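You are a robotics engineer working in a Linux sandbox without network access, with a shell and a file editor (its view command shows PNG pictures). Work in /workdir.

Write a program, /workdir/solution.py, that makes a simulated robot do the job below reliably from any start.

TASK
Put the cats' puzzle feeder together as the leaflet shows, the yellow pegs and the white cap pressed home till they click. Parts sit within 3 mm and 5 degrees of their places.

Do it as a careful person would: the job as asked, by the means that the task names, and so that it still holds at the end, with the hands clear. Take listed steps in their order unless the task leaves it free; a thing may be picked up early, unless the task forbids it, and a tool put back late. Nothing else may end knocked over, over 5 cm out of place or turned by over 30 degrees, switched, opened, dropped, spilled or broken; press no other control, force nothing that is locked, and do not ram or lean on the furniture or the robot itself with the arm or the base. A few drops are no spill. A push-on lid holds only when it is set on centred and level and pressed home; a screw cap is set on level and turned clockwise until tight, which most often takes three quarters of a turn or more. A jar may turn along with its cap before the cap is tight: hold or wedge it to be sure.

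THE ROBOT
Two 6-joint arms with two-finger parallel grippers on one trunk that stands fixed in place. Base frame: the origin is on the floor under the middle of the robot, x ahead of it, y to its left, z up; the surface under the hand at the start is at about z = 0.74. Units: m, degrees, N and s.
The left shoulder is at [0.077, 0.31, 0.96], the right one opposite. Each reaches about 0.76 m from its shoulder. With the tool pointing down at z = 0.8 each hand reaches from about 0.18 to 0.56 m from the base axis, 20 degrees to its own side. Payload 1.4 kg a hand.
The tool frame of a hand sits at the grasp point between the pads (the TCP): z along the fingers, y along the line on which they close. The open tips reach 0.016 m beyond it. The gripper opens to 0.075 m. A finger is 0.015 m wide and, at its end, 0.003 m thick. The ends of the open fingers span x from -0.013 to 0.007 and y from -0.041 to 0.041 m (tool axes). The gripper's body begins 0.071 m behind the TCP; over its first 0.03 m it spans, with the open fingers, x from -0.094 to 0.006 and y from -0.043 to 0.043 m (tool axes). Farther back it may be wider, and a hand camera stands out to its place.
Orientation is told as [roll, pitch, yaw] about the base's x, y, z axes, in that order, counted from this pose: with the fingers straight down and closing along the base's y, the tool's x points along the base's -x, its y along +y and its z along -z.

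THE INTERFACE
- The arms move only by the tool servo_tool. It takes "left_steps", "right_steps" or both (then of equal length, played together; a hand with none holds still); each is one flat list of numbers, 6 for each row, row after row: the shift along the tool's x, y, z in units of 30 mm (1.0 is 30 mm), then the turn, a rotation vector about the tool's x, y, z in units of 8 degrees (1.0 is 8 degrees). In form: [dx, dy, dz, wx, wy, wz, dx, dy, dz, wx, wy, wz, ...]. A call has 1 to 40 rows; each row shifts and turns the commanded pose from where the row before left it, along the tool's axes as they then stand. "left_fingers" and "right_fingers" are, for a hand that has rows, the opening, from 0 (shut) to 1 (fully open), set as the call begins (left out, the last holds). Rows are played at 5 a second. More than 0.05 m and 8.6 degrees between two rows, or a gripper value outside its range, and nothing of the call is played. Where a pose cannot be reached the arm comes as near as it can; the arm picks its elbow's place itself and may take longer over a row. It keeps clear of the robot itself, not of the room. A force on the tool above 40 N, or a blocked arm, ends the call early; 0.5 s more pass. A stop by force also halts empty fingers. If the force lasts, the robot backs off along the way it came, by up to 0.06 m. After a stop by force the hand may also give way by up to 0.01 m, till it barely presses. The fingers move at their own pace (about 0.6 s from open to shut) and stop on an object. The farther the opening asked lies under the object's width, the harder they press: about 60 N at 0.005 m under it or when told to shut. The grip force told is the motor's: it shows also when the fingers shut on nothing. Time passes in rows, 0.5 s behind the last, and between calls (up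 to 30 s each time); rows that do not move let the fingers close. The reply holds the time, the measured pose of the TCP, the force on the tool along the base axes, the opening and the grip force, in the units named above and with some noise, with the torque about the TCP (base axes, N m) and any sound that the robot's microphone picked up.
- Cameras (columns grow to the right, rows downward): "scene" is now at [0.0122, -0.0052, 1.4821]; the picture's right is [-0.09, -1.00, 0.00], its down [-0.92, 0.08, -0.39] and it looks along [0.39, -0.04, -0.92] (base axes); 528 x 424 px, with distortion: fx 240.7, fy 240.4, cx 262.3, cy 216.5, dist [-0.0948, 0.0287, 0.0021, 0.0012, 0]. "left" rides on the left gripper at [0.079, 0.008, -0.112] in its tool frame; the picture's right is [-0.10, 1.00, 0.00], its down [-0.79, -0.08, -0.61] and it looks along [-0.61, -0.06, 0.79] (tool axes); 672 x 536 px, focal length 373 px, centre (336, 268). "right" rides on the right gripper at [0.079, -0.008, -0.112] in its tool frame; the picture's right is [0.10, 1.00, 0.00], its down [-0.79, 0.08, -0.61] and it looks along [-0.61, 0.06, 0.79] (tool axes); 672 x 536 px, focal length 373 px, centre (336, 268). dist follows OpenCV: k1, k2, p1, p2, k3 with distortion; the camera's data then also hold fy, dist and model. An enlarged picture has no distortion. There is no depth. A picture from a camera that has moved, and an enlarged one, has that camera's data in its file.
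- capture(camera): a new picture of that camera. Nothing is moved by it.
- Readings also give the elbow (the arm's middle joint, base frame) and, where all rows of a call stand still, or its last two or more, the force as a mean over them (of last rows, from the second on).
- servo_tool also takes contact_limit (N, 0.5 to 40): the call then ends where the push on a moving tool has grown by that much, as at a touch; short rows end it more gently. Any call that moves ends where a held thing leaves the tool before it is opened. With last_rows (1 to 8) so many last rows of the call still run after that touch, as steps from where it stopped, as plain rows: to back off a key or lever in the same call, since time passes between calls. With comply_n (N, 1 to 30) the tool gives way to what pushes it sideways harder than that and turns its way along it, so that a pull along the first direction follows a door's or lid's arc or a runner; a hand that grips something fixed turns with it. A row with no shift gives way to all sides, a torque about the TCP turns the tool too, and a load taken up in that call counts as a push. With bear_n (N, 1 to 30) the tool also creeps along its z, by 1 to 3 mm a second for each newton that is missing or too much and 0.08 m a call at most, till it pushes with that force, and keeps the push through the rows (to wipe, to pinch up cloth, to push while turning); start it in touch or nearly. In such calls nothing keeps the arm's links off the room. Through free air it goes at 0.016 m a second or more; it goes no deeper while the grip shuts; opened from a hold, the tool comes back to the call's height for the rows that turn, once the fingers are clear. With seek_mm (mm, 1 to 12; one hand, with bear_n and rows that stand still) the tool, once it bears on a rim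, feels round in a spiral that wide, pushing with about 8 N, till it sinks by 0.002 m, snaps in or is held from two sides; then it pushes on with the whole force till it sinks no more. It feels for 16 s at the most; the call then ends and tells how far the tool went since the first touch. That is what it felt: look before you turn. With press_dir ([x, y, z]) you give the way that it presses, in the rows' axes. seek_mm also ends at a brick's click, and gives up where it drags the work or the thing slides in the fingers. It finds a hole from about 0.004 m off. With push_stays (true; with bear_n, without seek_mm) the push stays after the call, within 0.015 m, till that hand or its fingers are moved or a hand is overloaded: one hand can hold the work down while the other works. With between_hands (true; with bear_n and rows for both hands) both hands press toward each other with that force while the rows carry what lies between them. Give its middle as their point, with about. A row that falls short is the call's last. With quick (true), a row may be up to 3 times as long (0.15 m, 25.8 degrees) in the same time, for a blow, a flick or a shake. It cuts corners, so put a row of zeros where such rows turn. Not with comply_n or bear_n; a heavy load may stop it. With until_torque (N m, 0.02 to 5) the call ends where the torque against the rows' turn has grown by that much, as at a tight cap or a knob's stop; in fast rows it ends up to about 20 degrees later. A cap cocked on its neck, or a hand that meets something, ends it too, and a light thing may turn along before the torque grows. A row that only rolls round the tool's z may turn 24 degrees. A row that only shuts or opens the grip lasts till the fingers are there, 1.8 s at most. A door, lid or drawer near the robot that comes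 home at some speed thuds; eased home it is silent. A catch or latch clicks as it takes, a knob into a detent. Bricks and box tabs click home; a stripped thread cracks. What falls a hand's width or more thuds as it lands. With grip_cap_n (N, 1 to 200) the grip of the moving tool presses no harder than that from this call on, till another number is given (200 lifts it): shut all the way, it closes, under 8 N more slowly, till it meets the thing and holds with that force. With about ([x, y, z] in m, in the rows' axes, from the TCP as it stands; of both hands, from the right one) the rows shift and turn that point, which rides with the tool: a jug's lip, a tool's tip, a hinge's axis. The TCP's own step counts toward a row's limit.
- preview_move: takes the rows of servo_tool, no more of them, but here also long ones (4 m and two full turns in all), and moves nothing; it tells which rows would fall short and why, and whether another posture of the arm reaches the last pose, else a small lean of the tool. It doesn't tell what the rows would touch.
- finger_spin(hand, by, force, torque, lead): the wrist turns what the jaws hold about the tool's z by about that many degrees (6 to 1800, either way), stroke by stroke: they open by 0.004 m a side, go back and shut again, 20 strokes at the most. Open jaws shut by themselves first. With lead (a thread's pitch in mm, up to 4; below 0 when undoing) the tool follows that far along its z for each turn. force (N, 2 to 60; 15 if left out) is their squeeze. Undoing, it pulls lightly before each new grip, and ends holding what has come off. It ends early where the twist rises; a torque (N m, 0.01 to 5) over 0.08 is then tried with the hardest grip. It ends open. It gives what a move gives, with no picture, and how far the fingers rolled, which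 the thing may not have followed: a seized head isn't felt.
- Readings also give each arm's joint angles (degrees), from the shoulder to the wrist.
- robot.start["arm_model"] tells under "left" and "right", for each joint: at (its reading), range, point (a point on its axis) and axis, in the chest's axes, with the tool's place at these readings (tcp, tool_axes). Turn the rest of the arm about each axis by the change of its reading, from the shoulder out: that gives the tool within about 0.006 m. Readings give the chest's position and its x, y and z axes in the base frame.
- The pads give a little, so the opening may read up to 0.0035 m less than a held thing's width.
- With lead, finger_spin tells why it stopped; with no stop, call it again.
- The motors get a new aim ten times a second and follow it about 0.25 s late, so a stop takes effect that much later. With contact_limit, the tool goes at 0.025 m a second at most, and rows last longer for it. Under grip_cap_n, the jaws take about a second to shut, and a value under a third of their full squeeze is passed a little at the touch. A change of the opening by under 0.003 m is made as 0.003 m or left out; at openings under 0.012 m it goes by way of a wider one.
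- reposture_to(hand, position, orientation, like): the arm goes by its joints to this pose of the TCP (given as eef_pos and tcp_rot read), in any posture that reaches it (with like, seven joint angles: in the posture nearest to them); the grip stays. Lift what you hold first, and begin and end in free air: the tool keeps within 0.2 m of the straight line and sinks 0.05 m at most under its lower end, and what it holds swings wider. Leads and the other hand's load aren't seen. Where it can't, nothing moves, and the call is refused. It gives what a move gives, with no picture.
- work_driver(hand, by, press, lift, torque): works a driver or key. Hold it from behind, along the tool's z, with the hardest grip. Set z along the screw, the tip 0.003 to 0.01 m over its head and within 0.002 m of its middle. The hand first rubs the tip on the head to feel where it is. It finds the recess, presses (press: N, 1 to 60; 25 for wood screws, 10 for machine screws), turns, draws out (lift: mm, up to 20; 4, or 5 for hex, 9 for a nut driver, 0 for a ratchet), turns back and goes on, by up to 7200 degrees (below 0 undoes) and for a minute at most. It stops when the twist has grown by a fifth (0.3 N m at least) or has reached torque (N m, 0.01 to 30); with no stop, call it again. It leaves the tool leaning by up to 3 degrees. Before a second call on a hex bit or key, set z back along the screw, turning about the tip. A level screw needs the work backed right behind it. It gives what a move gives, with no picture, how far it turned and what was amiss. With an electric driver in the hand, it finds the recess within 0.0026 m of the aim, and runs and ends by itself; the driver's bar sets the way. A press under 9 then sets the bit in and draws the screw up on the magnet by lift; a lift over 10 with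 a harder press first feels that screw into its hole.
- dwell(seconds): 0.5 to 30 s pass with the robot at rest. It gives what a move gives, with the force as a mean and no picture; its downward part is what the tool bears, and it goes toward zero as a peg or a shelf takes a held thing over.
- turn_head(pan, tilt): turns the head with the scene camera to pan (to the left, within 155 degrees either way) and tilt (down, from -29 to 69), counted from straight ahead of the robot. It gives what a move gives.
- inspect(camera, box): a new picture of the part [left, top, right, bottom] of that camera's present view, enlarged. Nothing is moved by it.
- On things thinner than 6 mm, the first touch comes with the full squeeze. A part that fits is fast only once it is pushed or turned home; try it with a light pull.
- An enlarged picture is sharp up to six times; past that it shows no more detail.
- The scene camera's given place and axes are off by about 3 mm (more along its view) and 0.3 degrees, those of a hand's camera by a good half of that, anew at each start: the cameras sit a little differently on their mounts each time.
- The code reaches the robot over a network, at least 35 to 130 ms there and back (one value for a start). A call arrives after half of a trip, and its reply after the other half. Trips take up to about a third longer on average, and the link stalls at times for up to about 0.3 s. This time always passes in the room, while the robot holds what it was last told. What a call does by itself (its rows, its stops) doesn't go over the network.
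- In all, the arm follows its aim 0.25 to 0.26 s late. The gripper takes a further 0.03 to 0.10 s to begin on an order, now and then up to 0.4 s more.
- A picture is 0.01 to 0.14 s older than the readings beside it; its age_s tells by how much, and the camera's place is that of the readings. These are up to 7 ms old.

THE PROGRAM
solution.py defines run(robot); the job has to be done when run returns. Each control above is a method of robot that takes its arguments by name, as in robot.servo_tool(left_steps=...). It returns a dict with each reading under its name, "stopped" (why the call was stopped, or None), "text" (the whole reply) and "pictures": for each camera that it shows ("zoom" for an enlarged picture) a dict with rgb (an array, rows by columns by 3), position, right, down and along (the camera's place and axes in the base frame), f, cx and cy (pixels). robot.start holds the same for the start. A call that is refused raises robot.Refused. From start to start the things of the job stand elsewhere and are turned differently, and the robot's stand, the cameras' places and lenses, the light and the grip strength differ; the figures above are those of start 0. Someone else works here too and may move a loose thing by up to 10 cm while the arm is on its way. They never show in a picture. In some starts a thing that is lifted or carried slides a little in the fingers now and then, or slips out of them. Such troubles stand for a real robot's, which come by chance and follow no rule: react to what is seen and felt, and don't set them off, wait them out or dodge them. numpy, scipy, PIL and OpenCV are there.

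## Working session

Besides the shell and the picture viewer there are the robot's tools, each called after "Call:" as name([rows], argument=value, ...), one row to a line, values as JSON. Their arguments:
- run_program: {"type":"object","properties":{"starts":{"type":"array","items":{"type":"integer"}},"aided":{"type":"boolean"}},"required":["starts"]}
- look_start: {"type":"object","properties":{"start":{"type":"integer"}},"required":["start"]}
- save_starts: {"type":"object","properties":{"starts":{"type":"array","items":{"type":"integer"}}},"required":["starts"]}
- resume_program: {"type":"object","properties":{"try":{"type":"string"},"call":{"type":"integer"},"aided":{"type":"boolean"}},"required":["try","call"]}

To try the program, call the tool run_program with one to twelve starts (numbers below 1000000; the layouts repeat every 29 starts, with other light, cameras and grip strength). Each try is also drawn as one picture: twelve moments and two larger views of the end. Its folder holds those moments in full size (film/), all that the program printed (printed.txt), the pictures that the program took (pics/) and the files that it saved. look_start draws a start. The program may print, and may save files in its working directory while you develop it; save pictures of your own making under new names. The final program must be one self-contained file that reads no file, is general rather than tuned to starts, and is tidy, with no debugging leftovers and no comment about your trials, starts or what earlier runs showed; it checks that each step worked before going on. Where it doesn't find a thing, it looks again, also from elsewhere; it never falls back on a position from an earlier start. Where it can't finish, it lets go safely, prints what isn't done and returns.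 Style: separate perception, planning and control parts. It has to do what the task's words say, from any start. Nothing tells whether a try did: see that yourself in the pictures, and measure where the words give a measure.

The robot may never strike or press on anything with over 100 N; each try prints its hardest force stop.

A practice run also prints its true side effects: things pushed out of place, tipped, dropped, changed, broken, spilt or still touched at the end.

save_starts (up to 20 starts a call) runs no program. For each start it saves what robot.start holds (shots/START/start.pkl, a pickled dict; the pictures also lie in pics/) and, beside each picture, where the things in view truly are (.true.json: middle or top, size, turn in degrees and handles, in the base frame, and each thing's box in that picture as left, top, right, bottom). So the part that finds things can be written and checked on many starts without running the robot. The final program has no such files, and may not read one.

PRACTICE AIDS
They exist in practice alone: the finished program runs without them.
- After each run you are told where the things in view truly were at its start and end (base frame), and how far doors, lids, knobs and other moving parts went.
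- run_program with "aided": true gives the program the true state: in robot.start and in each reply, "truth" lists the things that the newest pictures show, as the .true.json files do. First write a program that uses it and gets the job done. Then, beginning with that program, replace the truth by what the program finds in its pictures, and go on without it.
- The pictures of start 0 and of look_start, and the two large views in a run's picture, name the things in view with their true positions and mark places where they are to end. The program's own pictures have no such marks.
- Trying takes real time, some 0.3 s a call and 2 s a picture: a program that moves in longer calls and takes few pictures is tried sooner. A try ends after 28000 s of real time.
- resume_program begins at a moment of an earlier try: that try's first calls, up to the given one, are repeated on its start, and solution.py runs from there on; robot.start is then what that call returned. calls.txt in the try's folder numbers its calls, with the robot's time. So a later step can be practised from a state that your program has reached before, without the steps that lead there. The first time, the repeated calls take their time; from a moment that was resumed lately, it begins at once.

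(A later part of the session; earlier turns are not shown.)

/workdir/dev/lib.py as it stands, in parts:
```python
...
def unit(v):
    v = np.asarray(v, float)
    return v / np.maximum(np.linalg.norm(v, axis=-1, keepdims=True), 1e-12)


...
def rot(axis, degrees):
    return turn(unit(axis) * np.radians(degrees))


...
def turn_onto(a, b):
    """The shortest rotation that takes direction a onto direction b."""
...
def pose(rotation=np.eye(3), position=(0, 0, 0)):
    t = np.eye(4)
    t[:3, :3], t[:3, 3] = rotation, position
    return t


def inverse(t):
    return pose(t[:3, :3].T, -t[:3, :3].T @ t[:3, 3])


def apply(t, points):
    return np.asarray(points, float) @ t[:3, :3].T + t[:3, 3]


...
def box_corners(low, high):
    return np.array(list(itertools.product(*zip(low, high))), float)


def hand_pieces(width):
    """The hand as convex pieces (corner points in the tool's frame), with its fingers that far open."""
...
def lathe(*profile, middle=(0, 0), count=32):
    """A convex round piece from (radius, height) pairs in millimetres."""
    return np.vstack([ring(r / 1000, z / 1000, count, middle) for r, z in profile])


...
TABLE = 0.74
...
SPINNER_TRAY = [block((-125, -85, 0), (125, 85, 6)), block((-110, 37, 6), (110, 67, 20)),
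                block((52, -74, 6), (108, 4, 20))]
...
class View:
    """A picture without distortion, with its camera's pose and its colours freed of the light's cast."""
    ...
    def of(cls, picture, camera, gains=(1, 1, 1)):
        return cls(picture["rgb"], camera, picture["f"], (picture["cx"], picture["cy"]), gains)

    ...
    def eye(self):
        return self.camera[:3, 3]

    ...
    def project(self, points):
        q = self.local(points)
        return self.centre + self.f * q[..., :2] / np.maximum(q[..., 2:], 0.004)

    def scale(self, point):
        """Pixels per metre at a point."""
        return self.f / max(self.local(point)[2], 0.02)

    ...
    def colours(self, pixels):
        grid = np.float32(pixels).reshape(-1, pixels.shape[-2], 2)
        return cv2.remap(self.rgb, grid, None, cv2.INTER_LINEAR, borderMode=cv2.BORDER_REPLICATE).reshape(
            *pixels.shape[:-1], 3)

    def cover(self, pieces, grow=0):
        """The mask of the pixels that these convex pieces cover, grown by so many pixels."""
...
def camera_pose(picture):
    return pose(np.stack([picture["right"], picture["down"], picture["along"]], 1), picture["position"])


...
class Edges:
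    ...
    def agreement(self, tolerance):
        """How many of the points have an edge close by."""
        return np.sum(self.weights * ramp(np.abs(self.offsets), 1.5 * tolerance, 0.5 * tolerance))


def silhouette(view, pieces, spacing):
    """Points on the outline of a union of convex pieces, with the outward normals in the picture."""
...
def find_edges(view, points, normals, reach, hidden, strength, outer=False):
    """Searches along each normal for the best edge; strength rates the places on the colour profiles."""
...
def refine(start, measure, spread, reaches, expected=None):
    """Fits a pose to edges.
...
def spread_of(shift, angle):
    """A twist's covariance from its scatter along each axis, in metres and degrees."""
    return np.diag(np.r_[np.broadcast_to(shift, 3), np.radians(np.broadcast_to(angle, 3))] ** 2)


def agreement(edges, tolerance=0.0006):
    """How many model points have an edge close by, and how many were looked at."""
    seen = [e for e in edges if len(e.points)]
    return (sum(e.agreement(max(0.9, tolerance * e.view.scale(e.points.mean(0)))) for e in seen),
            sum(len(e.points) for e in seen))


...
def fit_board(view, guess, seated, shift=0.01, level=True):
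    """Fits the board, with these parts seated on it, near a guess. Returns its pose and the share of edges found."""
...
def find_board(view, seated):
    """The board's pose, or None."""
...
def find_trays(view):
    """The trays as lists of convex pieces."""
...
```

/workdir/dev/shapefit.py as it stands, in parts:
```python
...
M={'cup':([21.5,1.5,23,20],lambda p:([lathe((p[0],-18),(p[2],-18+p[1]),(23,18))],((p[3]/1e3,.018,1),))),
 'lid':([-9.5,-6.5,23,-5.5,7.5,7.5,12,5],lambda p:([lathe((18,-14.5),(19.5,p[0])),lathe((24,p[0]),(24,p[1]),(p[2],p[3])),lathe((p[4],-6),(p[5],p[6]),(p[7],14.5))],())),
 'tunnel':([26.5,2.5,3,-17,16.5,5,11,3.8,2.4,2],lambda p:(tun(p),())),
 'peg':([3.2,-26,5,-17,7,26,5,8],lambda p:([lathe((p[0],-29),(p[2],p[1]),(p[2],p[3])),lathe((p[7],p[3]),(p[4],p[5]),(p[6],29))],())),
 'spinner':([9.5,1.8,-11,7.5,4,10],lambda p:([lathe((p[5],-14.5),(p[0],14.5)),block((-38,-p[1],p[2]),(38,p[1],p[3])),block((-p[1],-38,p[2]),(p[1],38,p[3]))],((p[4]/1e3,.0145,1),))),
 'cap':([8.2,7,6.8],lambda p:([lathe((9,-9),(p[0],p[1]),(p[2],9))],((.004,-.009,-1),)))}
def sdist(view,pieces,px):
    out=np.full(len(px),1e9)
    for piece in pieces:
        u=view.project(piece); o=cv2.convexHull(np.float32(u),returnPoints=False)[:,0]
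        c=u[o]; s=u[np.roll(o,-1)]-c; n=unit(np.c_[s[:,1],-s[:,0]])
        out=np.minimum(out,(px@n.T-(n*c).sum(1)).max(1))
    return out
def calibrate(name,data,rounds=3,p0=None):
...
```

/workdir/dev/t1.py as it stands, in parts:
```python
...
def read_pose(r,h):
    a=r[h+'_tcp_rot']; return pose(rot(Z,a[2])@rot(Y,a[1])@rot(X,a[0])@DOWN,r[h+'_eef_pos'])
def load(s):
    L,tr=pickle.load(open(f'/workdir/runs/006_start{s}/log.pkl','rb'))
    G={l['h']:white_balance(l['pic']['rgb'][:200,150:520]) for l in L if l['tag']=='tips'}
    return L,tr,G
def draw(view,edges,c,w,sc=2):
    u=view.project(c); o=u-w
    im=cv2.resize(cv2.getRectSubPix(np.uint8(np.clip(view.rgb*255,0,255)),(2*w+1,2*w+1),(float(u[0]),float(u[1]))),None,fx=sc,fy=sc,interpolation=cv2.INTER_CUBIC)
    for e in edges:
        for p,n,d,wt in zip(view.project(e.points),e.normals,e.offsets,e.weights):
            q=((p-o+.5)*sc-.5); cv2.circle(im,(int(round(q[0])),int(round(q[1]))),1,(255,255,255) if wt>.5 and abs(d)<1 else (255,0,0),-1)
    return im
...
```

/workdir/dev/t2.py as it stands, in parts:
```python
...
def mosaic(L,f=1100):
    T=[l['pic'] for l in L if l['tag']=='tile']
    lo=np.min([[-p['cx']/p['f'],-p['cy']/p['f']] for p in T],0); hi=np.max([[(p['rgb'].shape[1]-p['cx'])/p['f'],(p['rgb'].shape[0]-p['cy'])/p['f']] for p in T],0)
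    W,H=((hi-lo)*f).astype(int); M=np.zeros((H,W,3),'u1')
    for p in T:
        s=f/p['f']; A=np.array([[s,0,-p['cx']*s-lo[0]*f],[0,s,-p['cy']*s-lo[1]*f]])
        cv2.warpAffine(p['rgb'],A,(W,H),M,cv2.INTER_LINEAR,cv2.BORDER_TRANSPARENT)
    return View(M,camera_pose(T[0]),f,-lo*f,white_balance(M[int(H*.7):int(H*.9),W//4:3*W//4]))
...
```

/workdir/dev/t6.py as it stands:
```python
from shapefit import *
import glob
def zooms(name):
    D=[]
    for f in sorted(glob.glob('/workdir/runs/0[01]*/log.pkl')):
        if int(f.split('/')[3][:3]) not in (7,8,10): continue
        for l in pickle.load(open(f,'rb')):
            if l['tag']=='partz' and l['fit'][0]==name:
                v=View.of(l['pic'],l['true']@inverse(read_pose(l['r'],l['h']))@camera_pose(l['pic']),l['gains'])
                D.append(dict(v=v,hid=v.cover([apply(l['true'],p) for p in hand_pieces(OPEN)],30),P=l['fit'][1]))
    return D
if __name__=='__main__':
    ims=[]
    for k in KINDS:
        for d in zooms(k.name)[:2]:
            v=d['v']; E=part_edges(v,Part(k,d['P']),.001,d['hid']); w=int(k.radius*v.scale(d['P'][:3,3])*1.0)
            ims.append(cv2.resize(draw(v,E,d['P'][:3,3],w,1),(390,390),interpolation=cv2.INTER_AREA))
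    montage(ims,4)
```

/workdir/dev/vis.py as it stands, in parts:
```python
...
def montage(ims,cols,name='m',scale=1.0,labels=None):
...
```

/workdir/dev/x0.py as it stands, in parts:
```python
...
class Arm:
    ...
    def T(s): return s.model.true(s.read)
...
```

View /workdir/v/m.png

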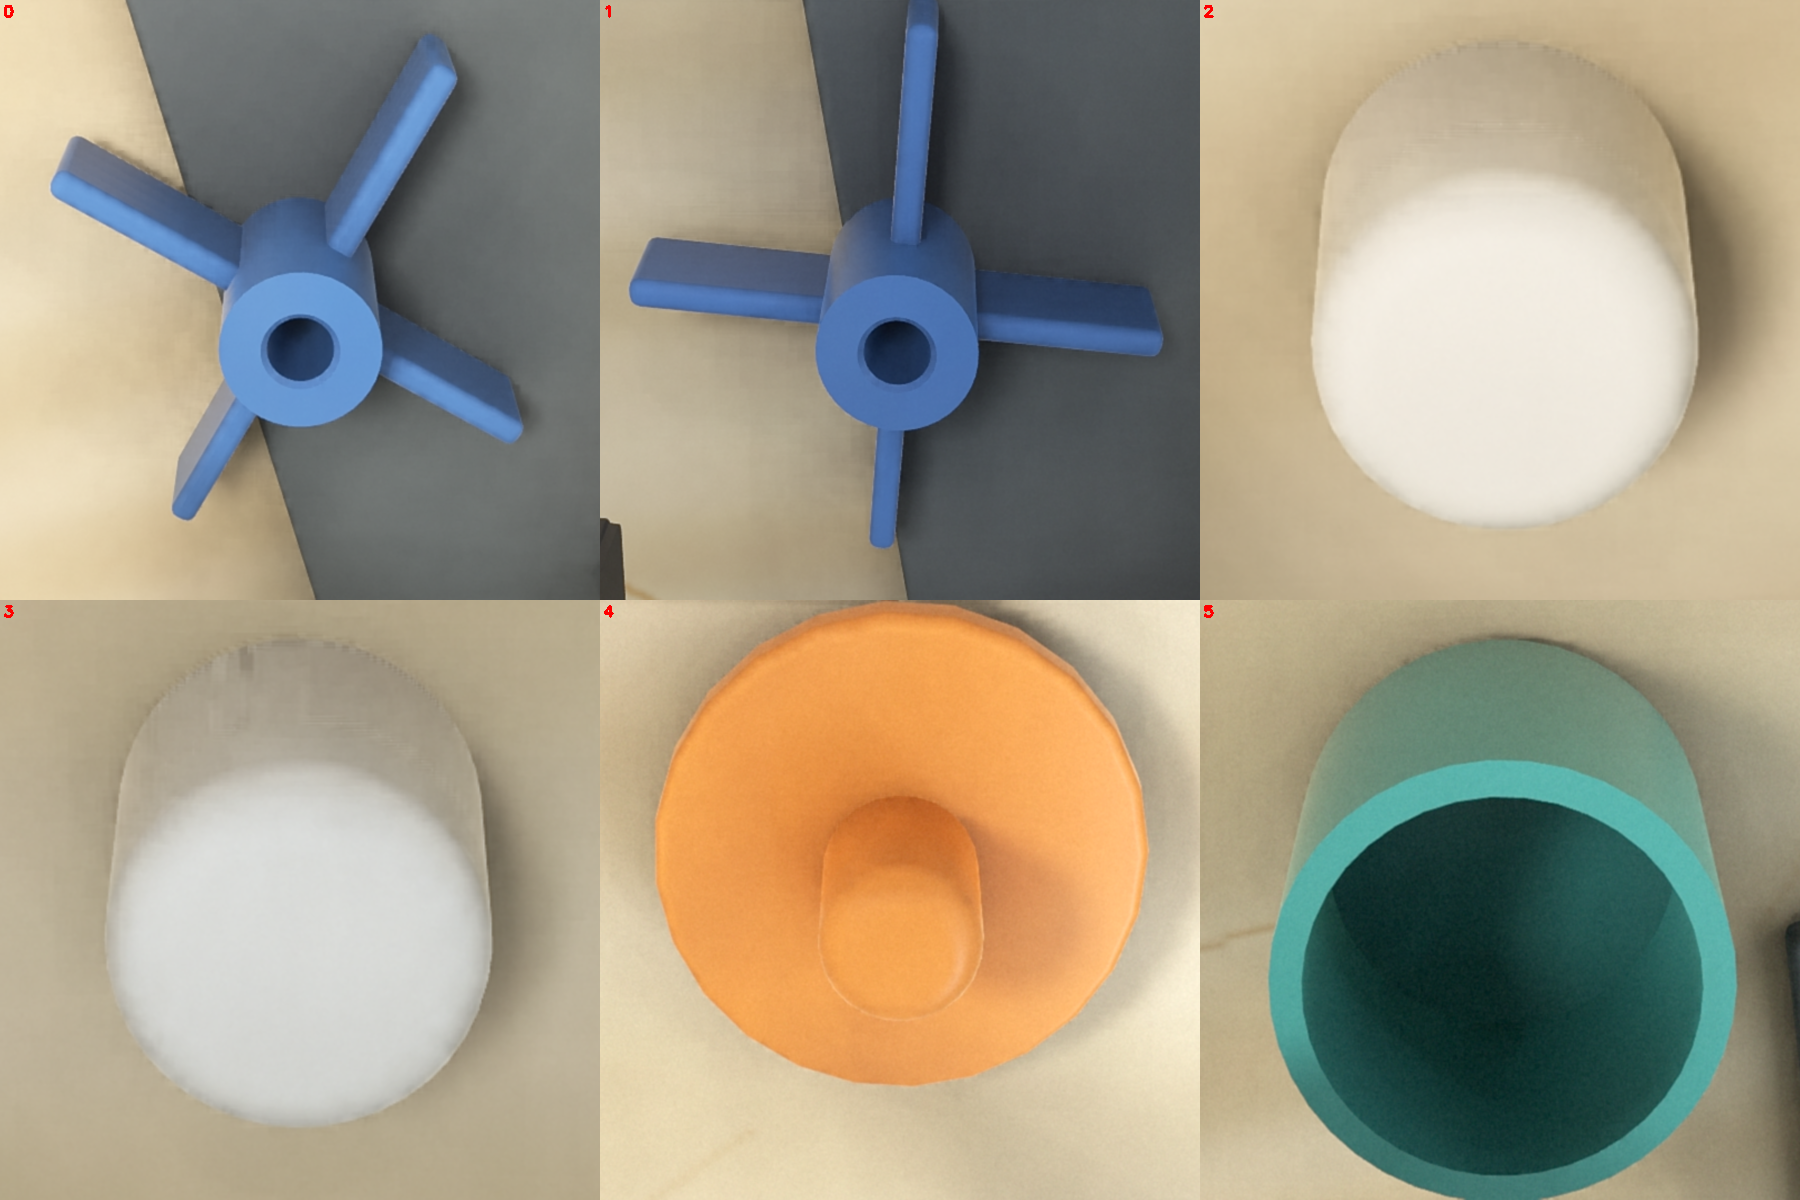

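```bash
cd /workdir/dev; cat > t9.py <<'E'
from t6 import *
import shapefit
def paddle(t,lo,hi,r,L=38):
    P=[]
    for sx in (1,-1):
        for sy in (1,-1):
            for z,sz in ((lo,-1),(hi,1)):
                c=np.array([sx*(L-r),sy*(t-r),z-sz*r])
                for d in ((1,0,0),(0,1,0),(0,0,1),(.58,.58,.58),(.71,.71,0),(.71,0,.71),(0,.71,.71)): P.append(c+r*np.array(d)*[sx,sy,sz])
    return np.array(P)/1000
def spin(p):
    a=paddle(p[1],p[2],p[3],p[5],p[6])
    return [lathe((p[0],-14.5),(p[0],14.5)),a,a@rot(Z,90).T],((p[4]/1e3,.014,1),)
shapefit.M['spinner']=([11,2,-13,4,4.5,1.2,38],spin)
F=pickle.load(open('fits.pkl','rb'))
D=[dict(v=View.of(f[3],camera_pose(f[3]),f[4]),hid=f[6],P=f[5]) for f in F if f[2]=='spinner']+zooms('spinner')
calibrate('spinner',D,6); print([round(d['s'],2) for d in D])
ims=[]
for d in D[-4:]:
    pass
pickle.dump([d['P'] for d in D],open('spP.pkl','wb'))
E
time python3 t9.py
```

```text
spinner 9 [11.16, 2.02, -14.55, 3.64, 4.58, 1.37, 38.07] score 0.93 rms 0.15
[np.float64(0.93), np.float64(0.85), np.float64(0.88), np.float64(0.97), np.float64(0.97), np.float64(0.97), np.float64(0.97), np.float64(0.83), np.float64(0.87)]
real	0m5.622s
user	0m5.480s
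sys	0m0.332s
```

```bash
cd /workdir/dev; cat > s2.py <<'E'
from t1 import *
import glob
ims=[];lab=[]
for run,tags in (('008_start4',('heldz',)),('010_start0',('heldz','tips')),('010_start1',('heldz',)),('007_start13',('heldz',))):
    L=pickle.load(open(f'/workdir/runs/{run}/log.pkl','rb'))
    S=[l for l in L if l['tag'] in tags]
    print(run,len(S))
    for l in (S[0::3] if '008' in run else S[1::2])[:4]:
        v=View.of(l['pic'],l['true']@inverse(read_pose(l['r'],l['h']))@camera_pose(l['pic']),l['gains']); im=l['pic']['rgb'].copy()
        m=v.cover([apply(l['true'],p) for p in hand_pieces(l['r'][l['h']+'_grip_width'])])
        cv2.drawContours(im,cv2.findContours(np.uint8(m),cv2.RETR_LIST,cv2.CHAIN_APPROX_NONE)[0],-1,(0,255,255),1)
        ims.append(cv2.resize(im,None,fx=560/im.shape[1],fy=560/im.shape[1])[:450]); lab.append(run+l['tag'])
montage(ims[:12],3,labels=lab)
E
python3 s2.py
```

```text
008_start4 6
010_start0 8
010_start1 6
007_start13 4
```

View /workdir/v/m.png

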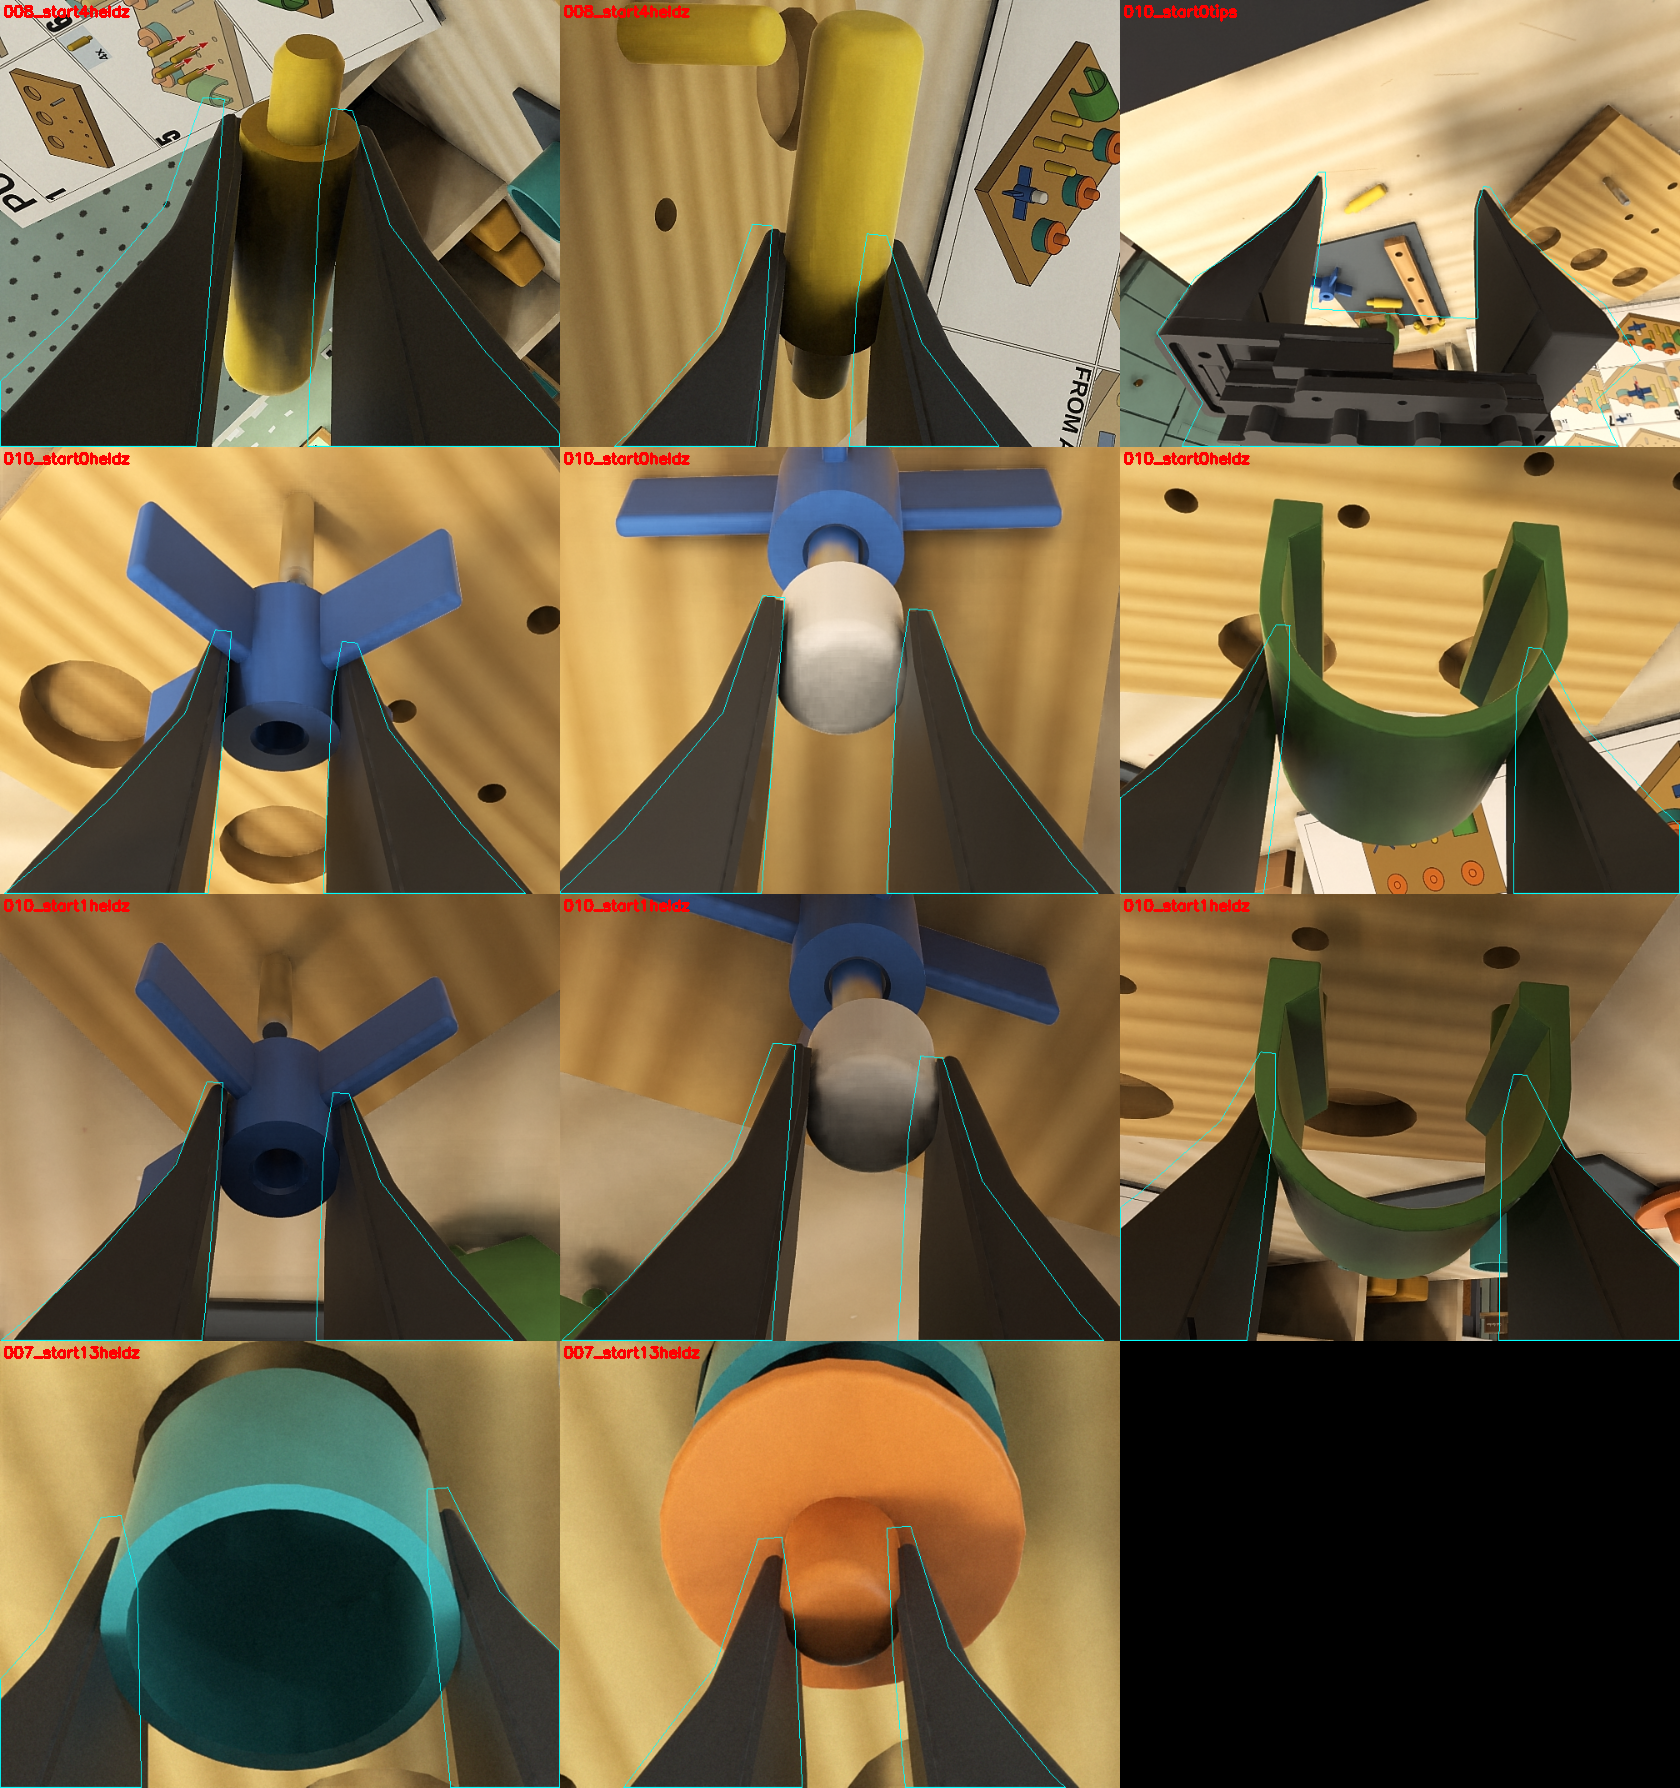

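```bash
cd /workdir/dev; cat > t10.py <<'E'
from shapefit import *
import glob
D=[]
seen=set()
for f in sorted(glob.glob('/workdir/runs/0[01]*/log.pkl')):
    try: L=pickle.load(open(f,'rb'))
    except Exception: continue
    if isinstance(L,tuple): L=L[0]
    for l in L:
        if isinstance(l,dict) and l.get('tag')=='tips':
            key=(f.split('_start')[1].split('/')[0],l['h'])
            if key in seen: continue
            seen.add(key)
            v=View.of(l['pic'],inverse(read_pose(l['r'],l['h']))@camera_pose(l['pic']))
            D.append(dict(v=v,w=l['r'][l['h']+'_grip_width'],P=np.eye(4),key=key))
    del L
print(len(D),[d['w'] for d in D])
def fingers(p,w):
    F=np.array([[p[0],p[1],p[2],p[3],p[4]],[p[5],p[6],p[2],p[3],p[7]],[-33,p[8],p[2],p[9],p[10]]])/1000
    out=[]
    for s in (1,-1):
        sl=[box_corners((x0,s*(w/2+y0),z),(x1,s*(w/2+y1),z)) for z,x0,x1,y0,y1 in F]
        out+=[np.vstack(a) for a in zip(sl[:-1],sl[1:])]
    return out
p0=np.array([15,-6,7,0,3,-12,-26,6,-46,1,14.]); p=p0.copy(); n=len(p)
def edges(d,P,r):
    v=d['v']; pts,nr=silhouette(v,[apply(P,q) for q in fingers(p,d['w'])],1.5); k=apply(inverse(P),pts)[:,2]>-.029
    return [find_edges(v,pts[k],nr[k],r*v.scale(np.zeros(3)),np.zeros(v.size[::-1],bool),hollow_strength)]
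for rd in range(4):
    obs=[]
    for d in D:
        d['P'],C,E=refine(d['P'],lambda P,r:edges(d,P,r),spread_of(.002,.2),(.005,.003,.002,.001),np.eye(4)); e=E[0]; d['E']=E
        obs.append((d['v'].project(e.points)+e.normals*e.offsets[:,None])[e.weights>.7]); d['s']=np.divide(*agreement(E,.0003))
    def res(x):
        r=[(x[:n]-p0)*[.3,.1,3,3,.3,.1,.1,.1,.1,1,.1]]
        for i,(d,o) in enumerate(zip(D,obs)):
            t=x[n+3*i:n+3*i+3]
            r.append(sdist(d['v'],[q+t/1000 for q in fingers(x[:n],d['w'])],o)); r.append(t*.3)
        return np.concatenate(r)
    S=lil_matrix((n+sum(len(o)+3 for o in obs),n+3*len(D)),dtype=int); S[:,:n]=1; k=n
    for i,o in enumerate(obs): S[k:k+len(o)+3,n+3*i:n+3*i+3]=1; k+=len(o)+3
    sol=least_squares(res,np.r_[p,np.ravel([d['P'][:3,3]*1000 for d in D])],jac_sparsity=S,loss='soft_l1',f_scale=.5,max_nfev=25,x_scale='jac')
    p=sol.x[:n]; T=sol.x[n:].reshape(-1,3)
    for d,t in zip(D,T): d['P']=pose(position=t/1000)
    print(np.round(p,2).tolist(),np.round(np.median(abs(sol.fun)),2),T.mean(0).round(2),T.std(0).round(2))
for d,t in zip(D,T): print(d['key'],t.round(1),round(d['s'],2),end='; ')
montage([draw(d['v'],d['E'],np.array([0,s*.04,-.005]),55,4) for d in D[:4] for s in (1,-1)],4)
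E
time python3 t10.py
```

```text
16 [0.0749, 0.0749, 0.075, 0.075, 0.075, 0.075, 0.075, 0.075, 0.0751, 0.0751, 0.075, 0.075, 0.075, 0.075, 0.075, 0.075]
[13.9, -5.45, 6.99, -0.12, 2.43, -12.66, -25.18, 7.13, -49.23, 2.61, 15.49] 0.18 [-0.25  0.25 -0.16] [1.62 1.52 1.94]
[13.75, -5.35, 6.98, -0.15, 2.52, -12.59, -24.93, 7.17, -48.85, 2.52, 15.58] 0.17 [-0.3   0.25 -0.16] [1.62 1.52 1.94]
[13.77, -5.36, 6.98, -0.14, 2.52, -12.57, -24.94, 7.17, -48.87, 2.53, 15.58] 0.17 [-0.31  0.25 -0.16] [1.62 1.52 1.94]
[13.76, -5.34, 6.98, -0.14, 2.53, -12.49, -24.86, 7.15, -48.87, 2.53, 15.58] 0.17 [-0.31  0.25 -0.15] [1.62 1.52 1.94]
('1', 'left') [-1.4  0.9 -0.6] 0.98; ('1', 'right') [-0.9  2.5  0.6] 0.93; ('10', 'left') [0.3 0.3 1.4] 0.94; ('10', 'right') [0.8 1.6 3.2] 0.97; ('13', 'left') [-3.6  1.3 -0.2] 0.96; ('13', 'right') [ 1.4  2.2 -4.6] 0.97; ('2', 'left') [ 2.   0.7 -2.2] 0.98; ('2', 'right') [ 2.1 -3.1 -3.1] 0.97; ('3', 'left') [-0.8  1.  -1.7] 0.98; ('3', 'right') [0.2 0.6 1.7] 0.97; ('4', 'left') [-1.7 -1.   2.2] 0.98; ('4', 'right') [ 1.1  1.2 -0.5] 0.96; ('7', 'left') [-1.5 -2.3  0.3] 0.94; ('7', 'right') [-2.7  0.   0.1] 0.98; ('0', 'left') [ 0.9 -0.7  0.9] 0.97; ('0', 'right') [-1.3 -1.4  0.1] 0.96; 
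real	0m6.513s
user	0m6.416s
sys	0m0.264s
```

View /workdir/v/m.png

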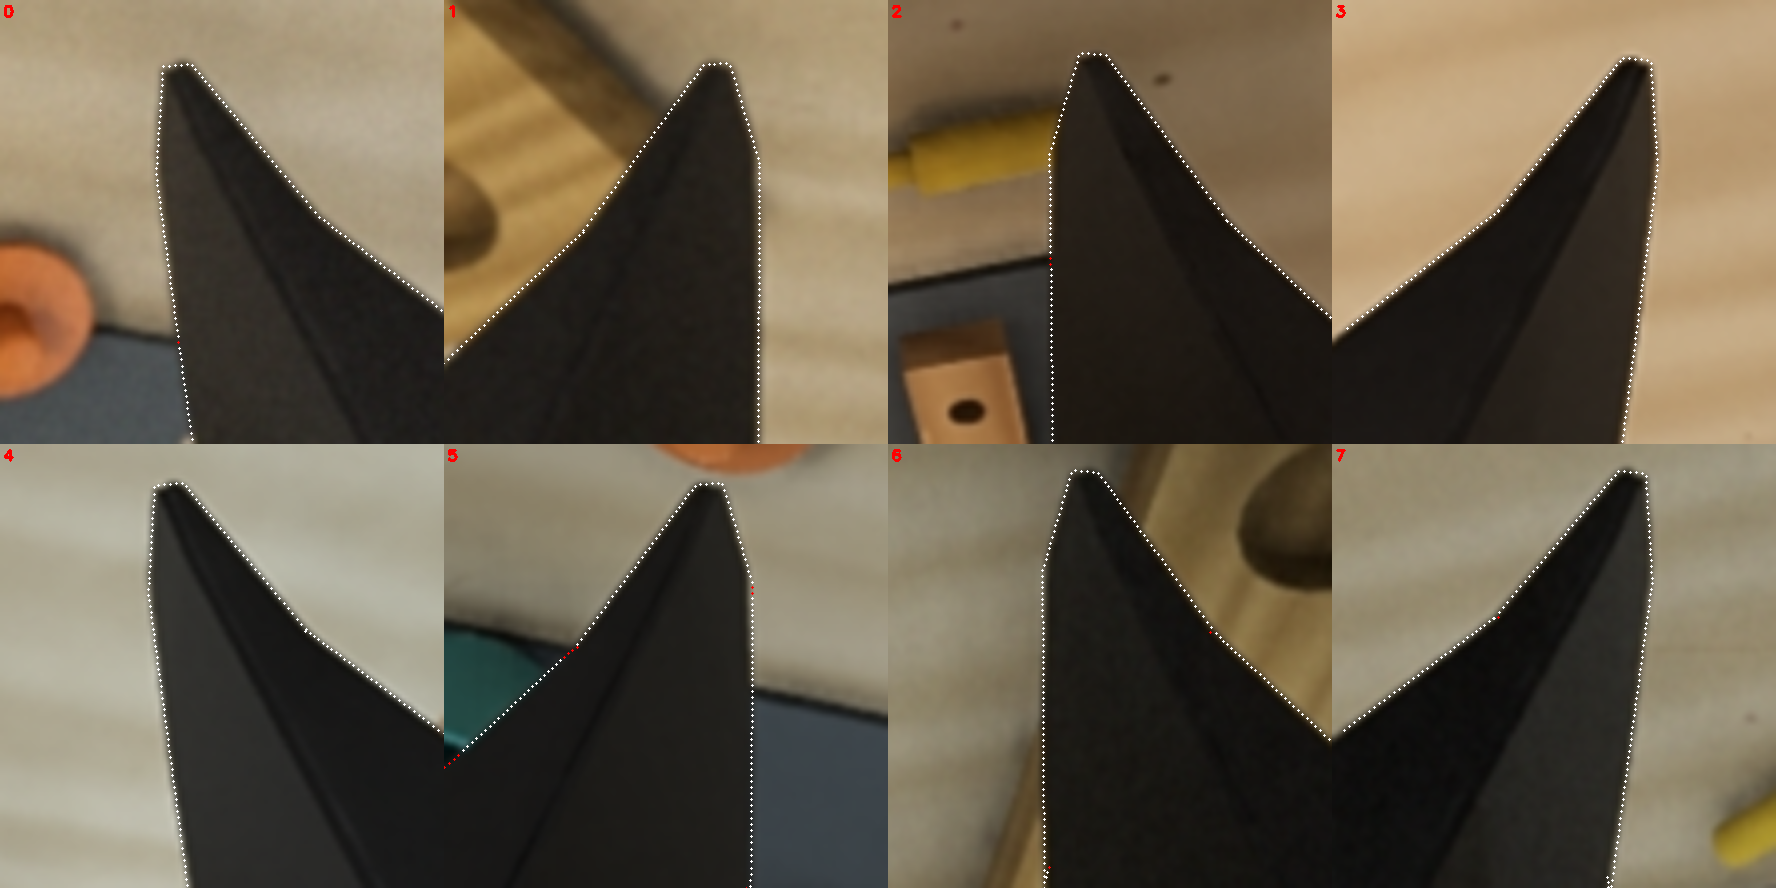

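```bash
cd /workdir/dev; cat > t11.py <<'E'
from t2 import *
ims=[]
for s in (1,4,7,13):
    L,tr,G=load(s); v=mosaic(L)
    B=find_board(v,[]); Bf,sh=fit_board(v,B,[],0.004,False)
    v.camera=pose(turn_onto(Bf[:3,2],Z),np.r_[Bf[:2,3],TABLE])@pose(position=-Bf[:3,3])@v.camera
    for t in find_trays(v):
        if len(t)==1: continue
        c=t[0].mean(0); ex=unit(t[0][4]-t[0][0]); ey=np.cross(Z,ex); print(s,c.round(3),ex.round(2),[(x['centre'],x['size'],x['yaw']) for x in tr if 'board' in x['name'] and x['size'][2]==.02])
        for z in (.006,.020):
            x,y=np.meshgrid(np.arange(-140,141,.5)/1000,np.arange(100,-101,-.5)/1000)
            P=np.r_[c[:2],TABLE+z]+x[...,None]*ex+y[...,None]*ey
            im=np.uint8(np.clip(v.colours(v.project(P))*255,0,255)).copy()
            for p in SPINNER_TRAY[(0 if z<.01 else 1):(1 if z<.01 else 3)]:
                cv2.rectangle(im,(int(p[0,0]*2000+280),int(200-p[0,1]*2000)),(int(p[-1,0]*2000+280),int(200-p[-1,1]*2000)),(255,0,0),1)
            ims.append(im)
montage(ims[:6],2,scale=1.3)
E
python3 t11.py
```

```text
1 [ 0.542 -0.292  0.743] [ 1.    0.06 -0.  ] []
4 [ 0.53  -0.284  0.743] [ 1.  0. -0.] []
7 [ 0.534 -0.393  0.743] [1.   0.07 0.  ] []
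13 [ 0.531 -0.284  0.743] [ 1. -0. -0.] []
```

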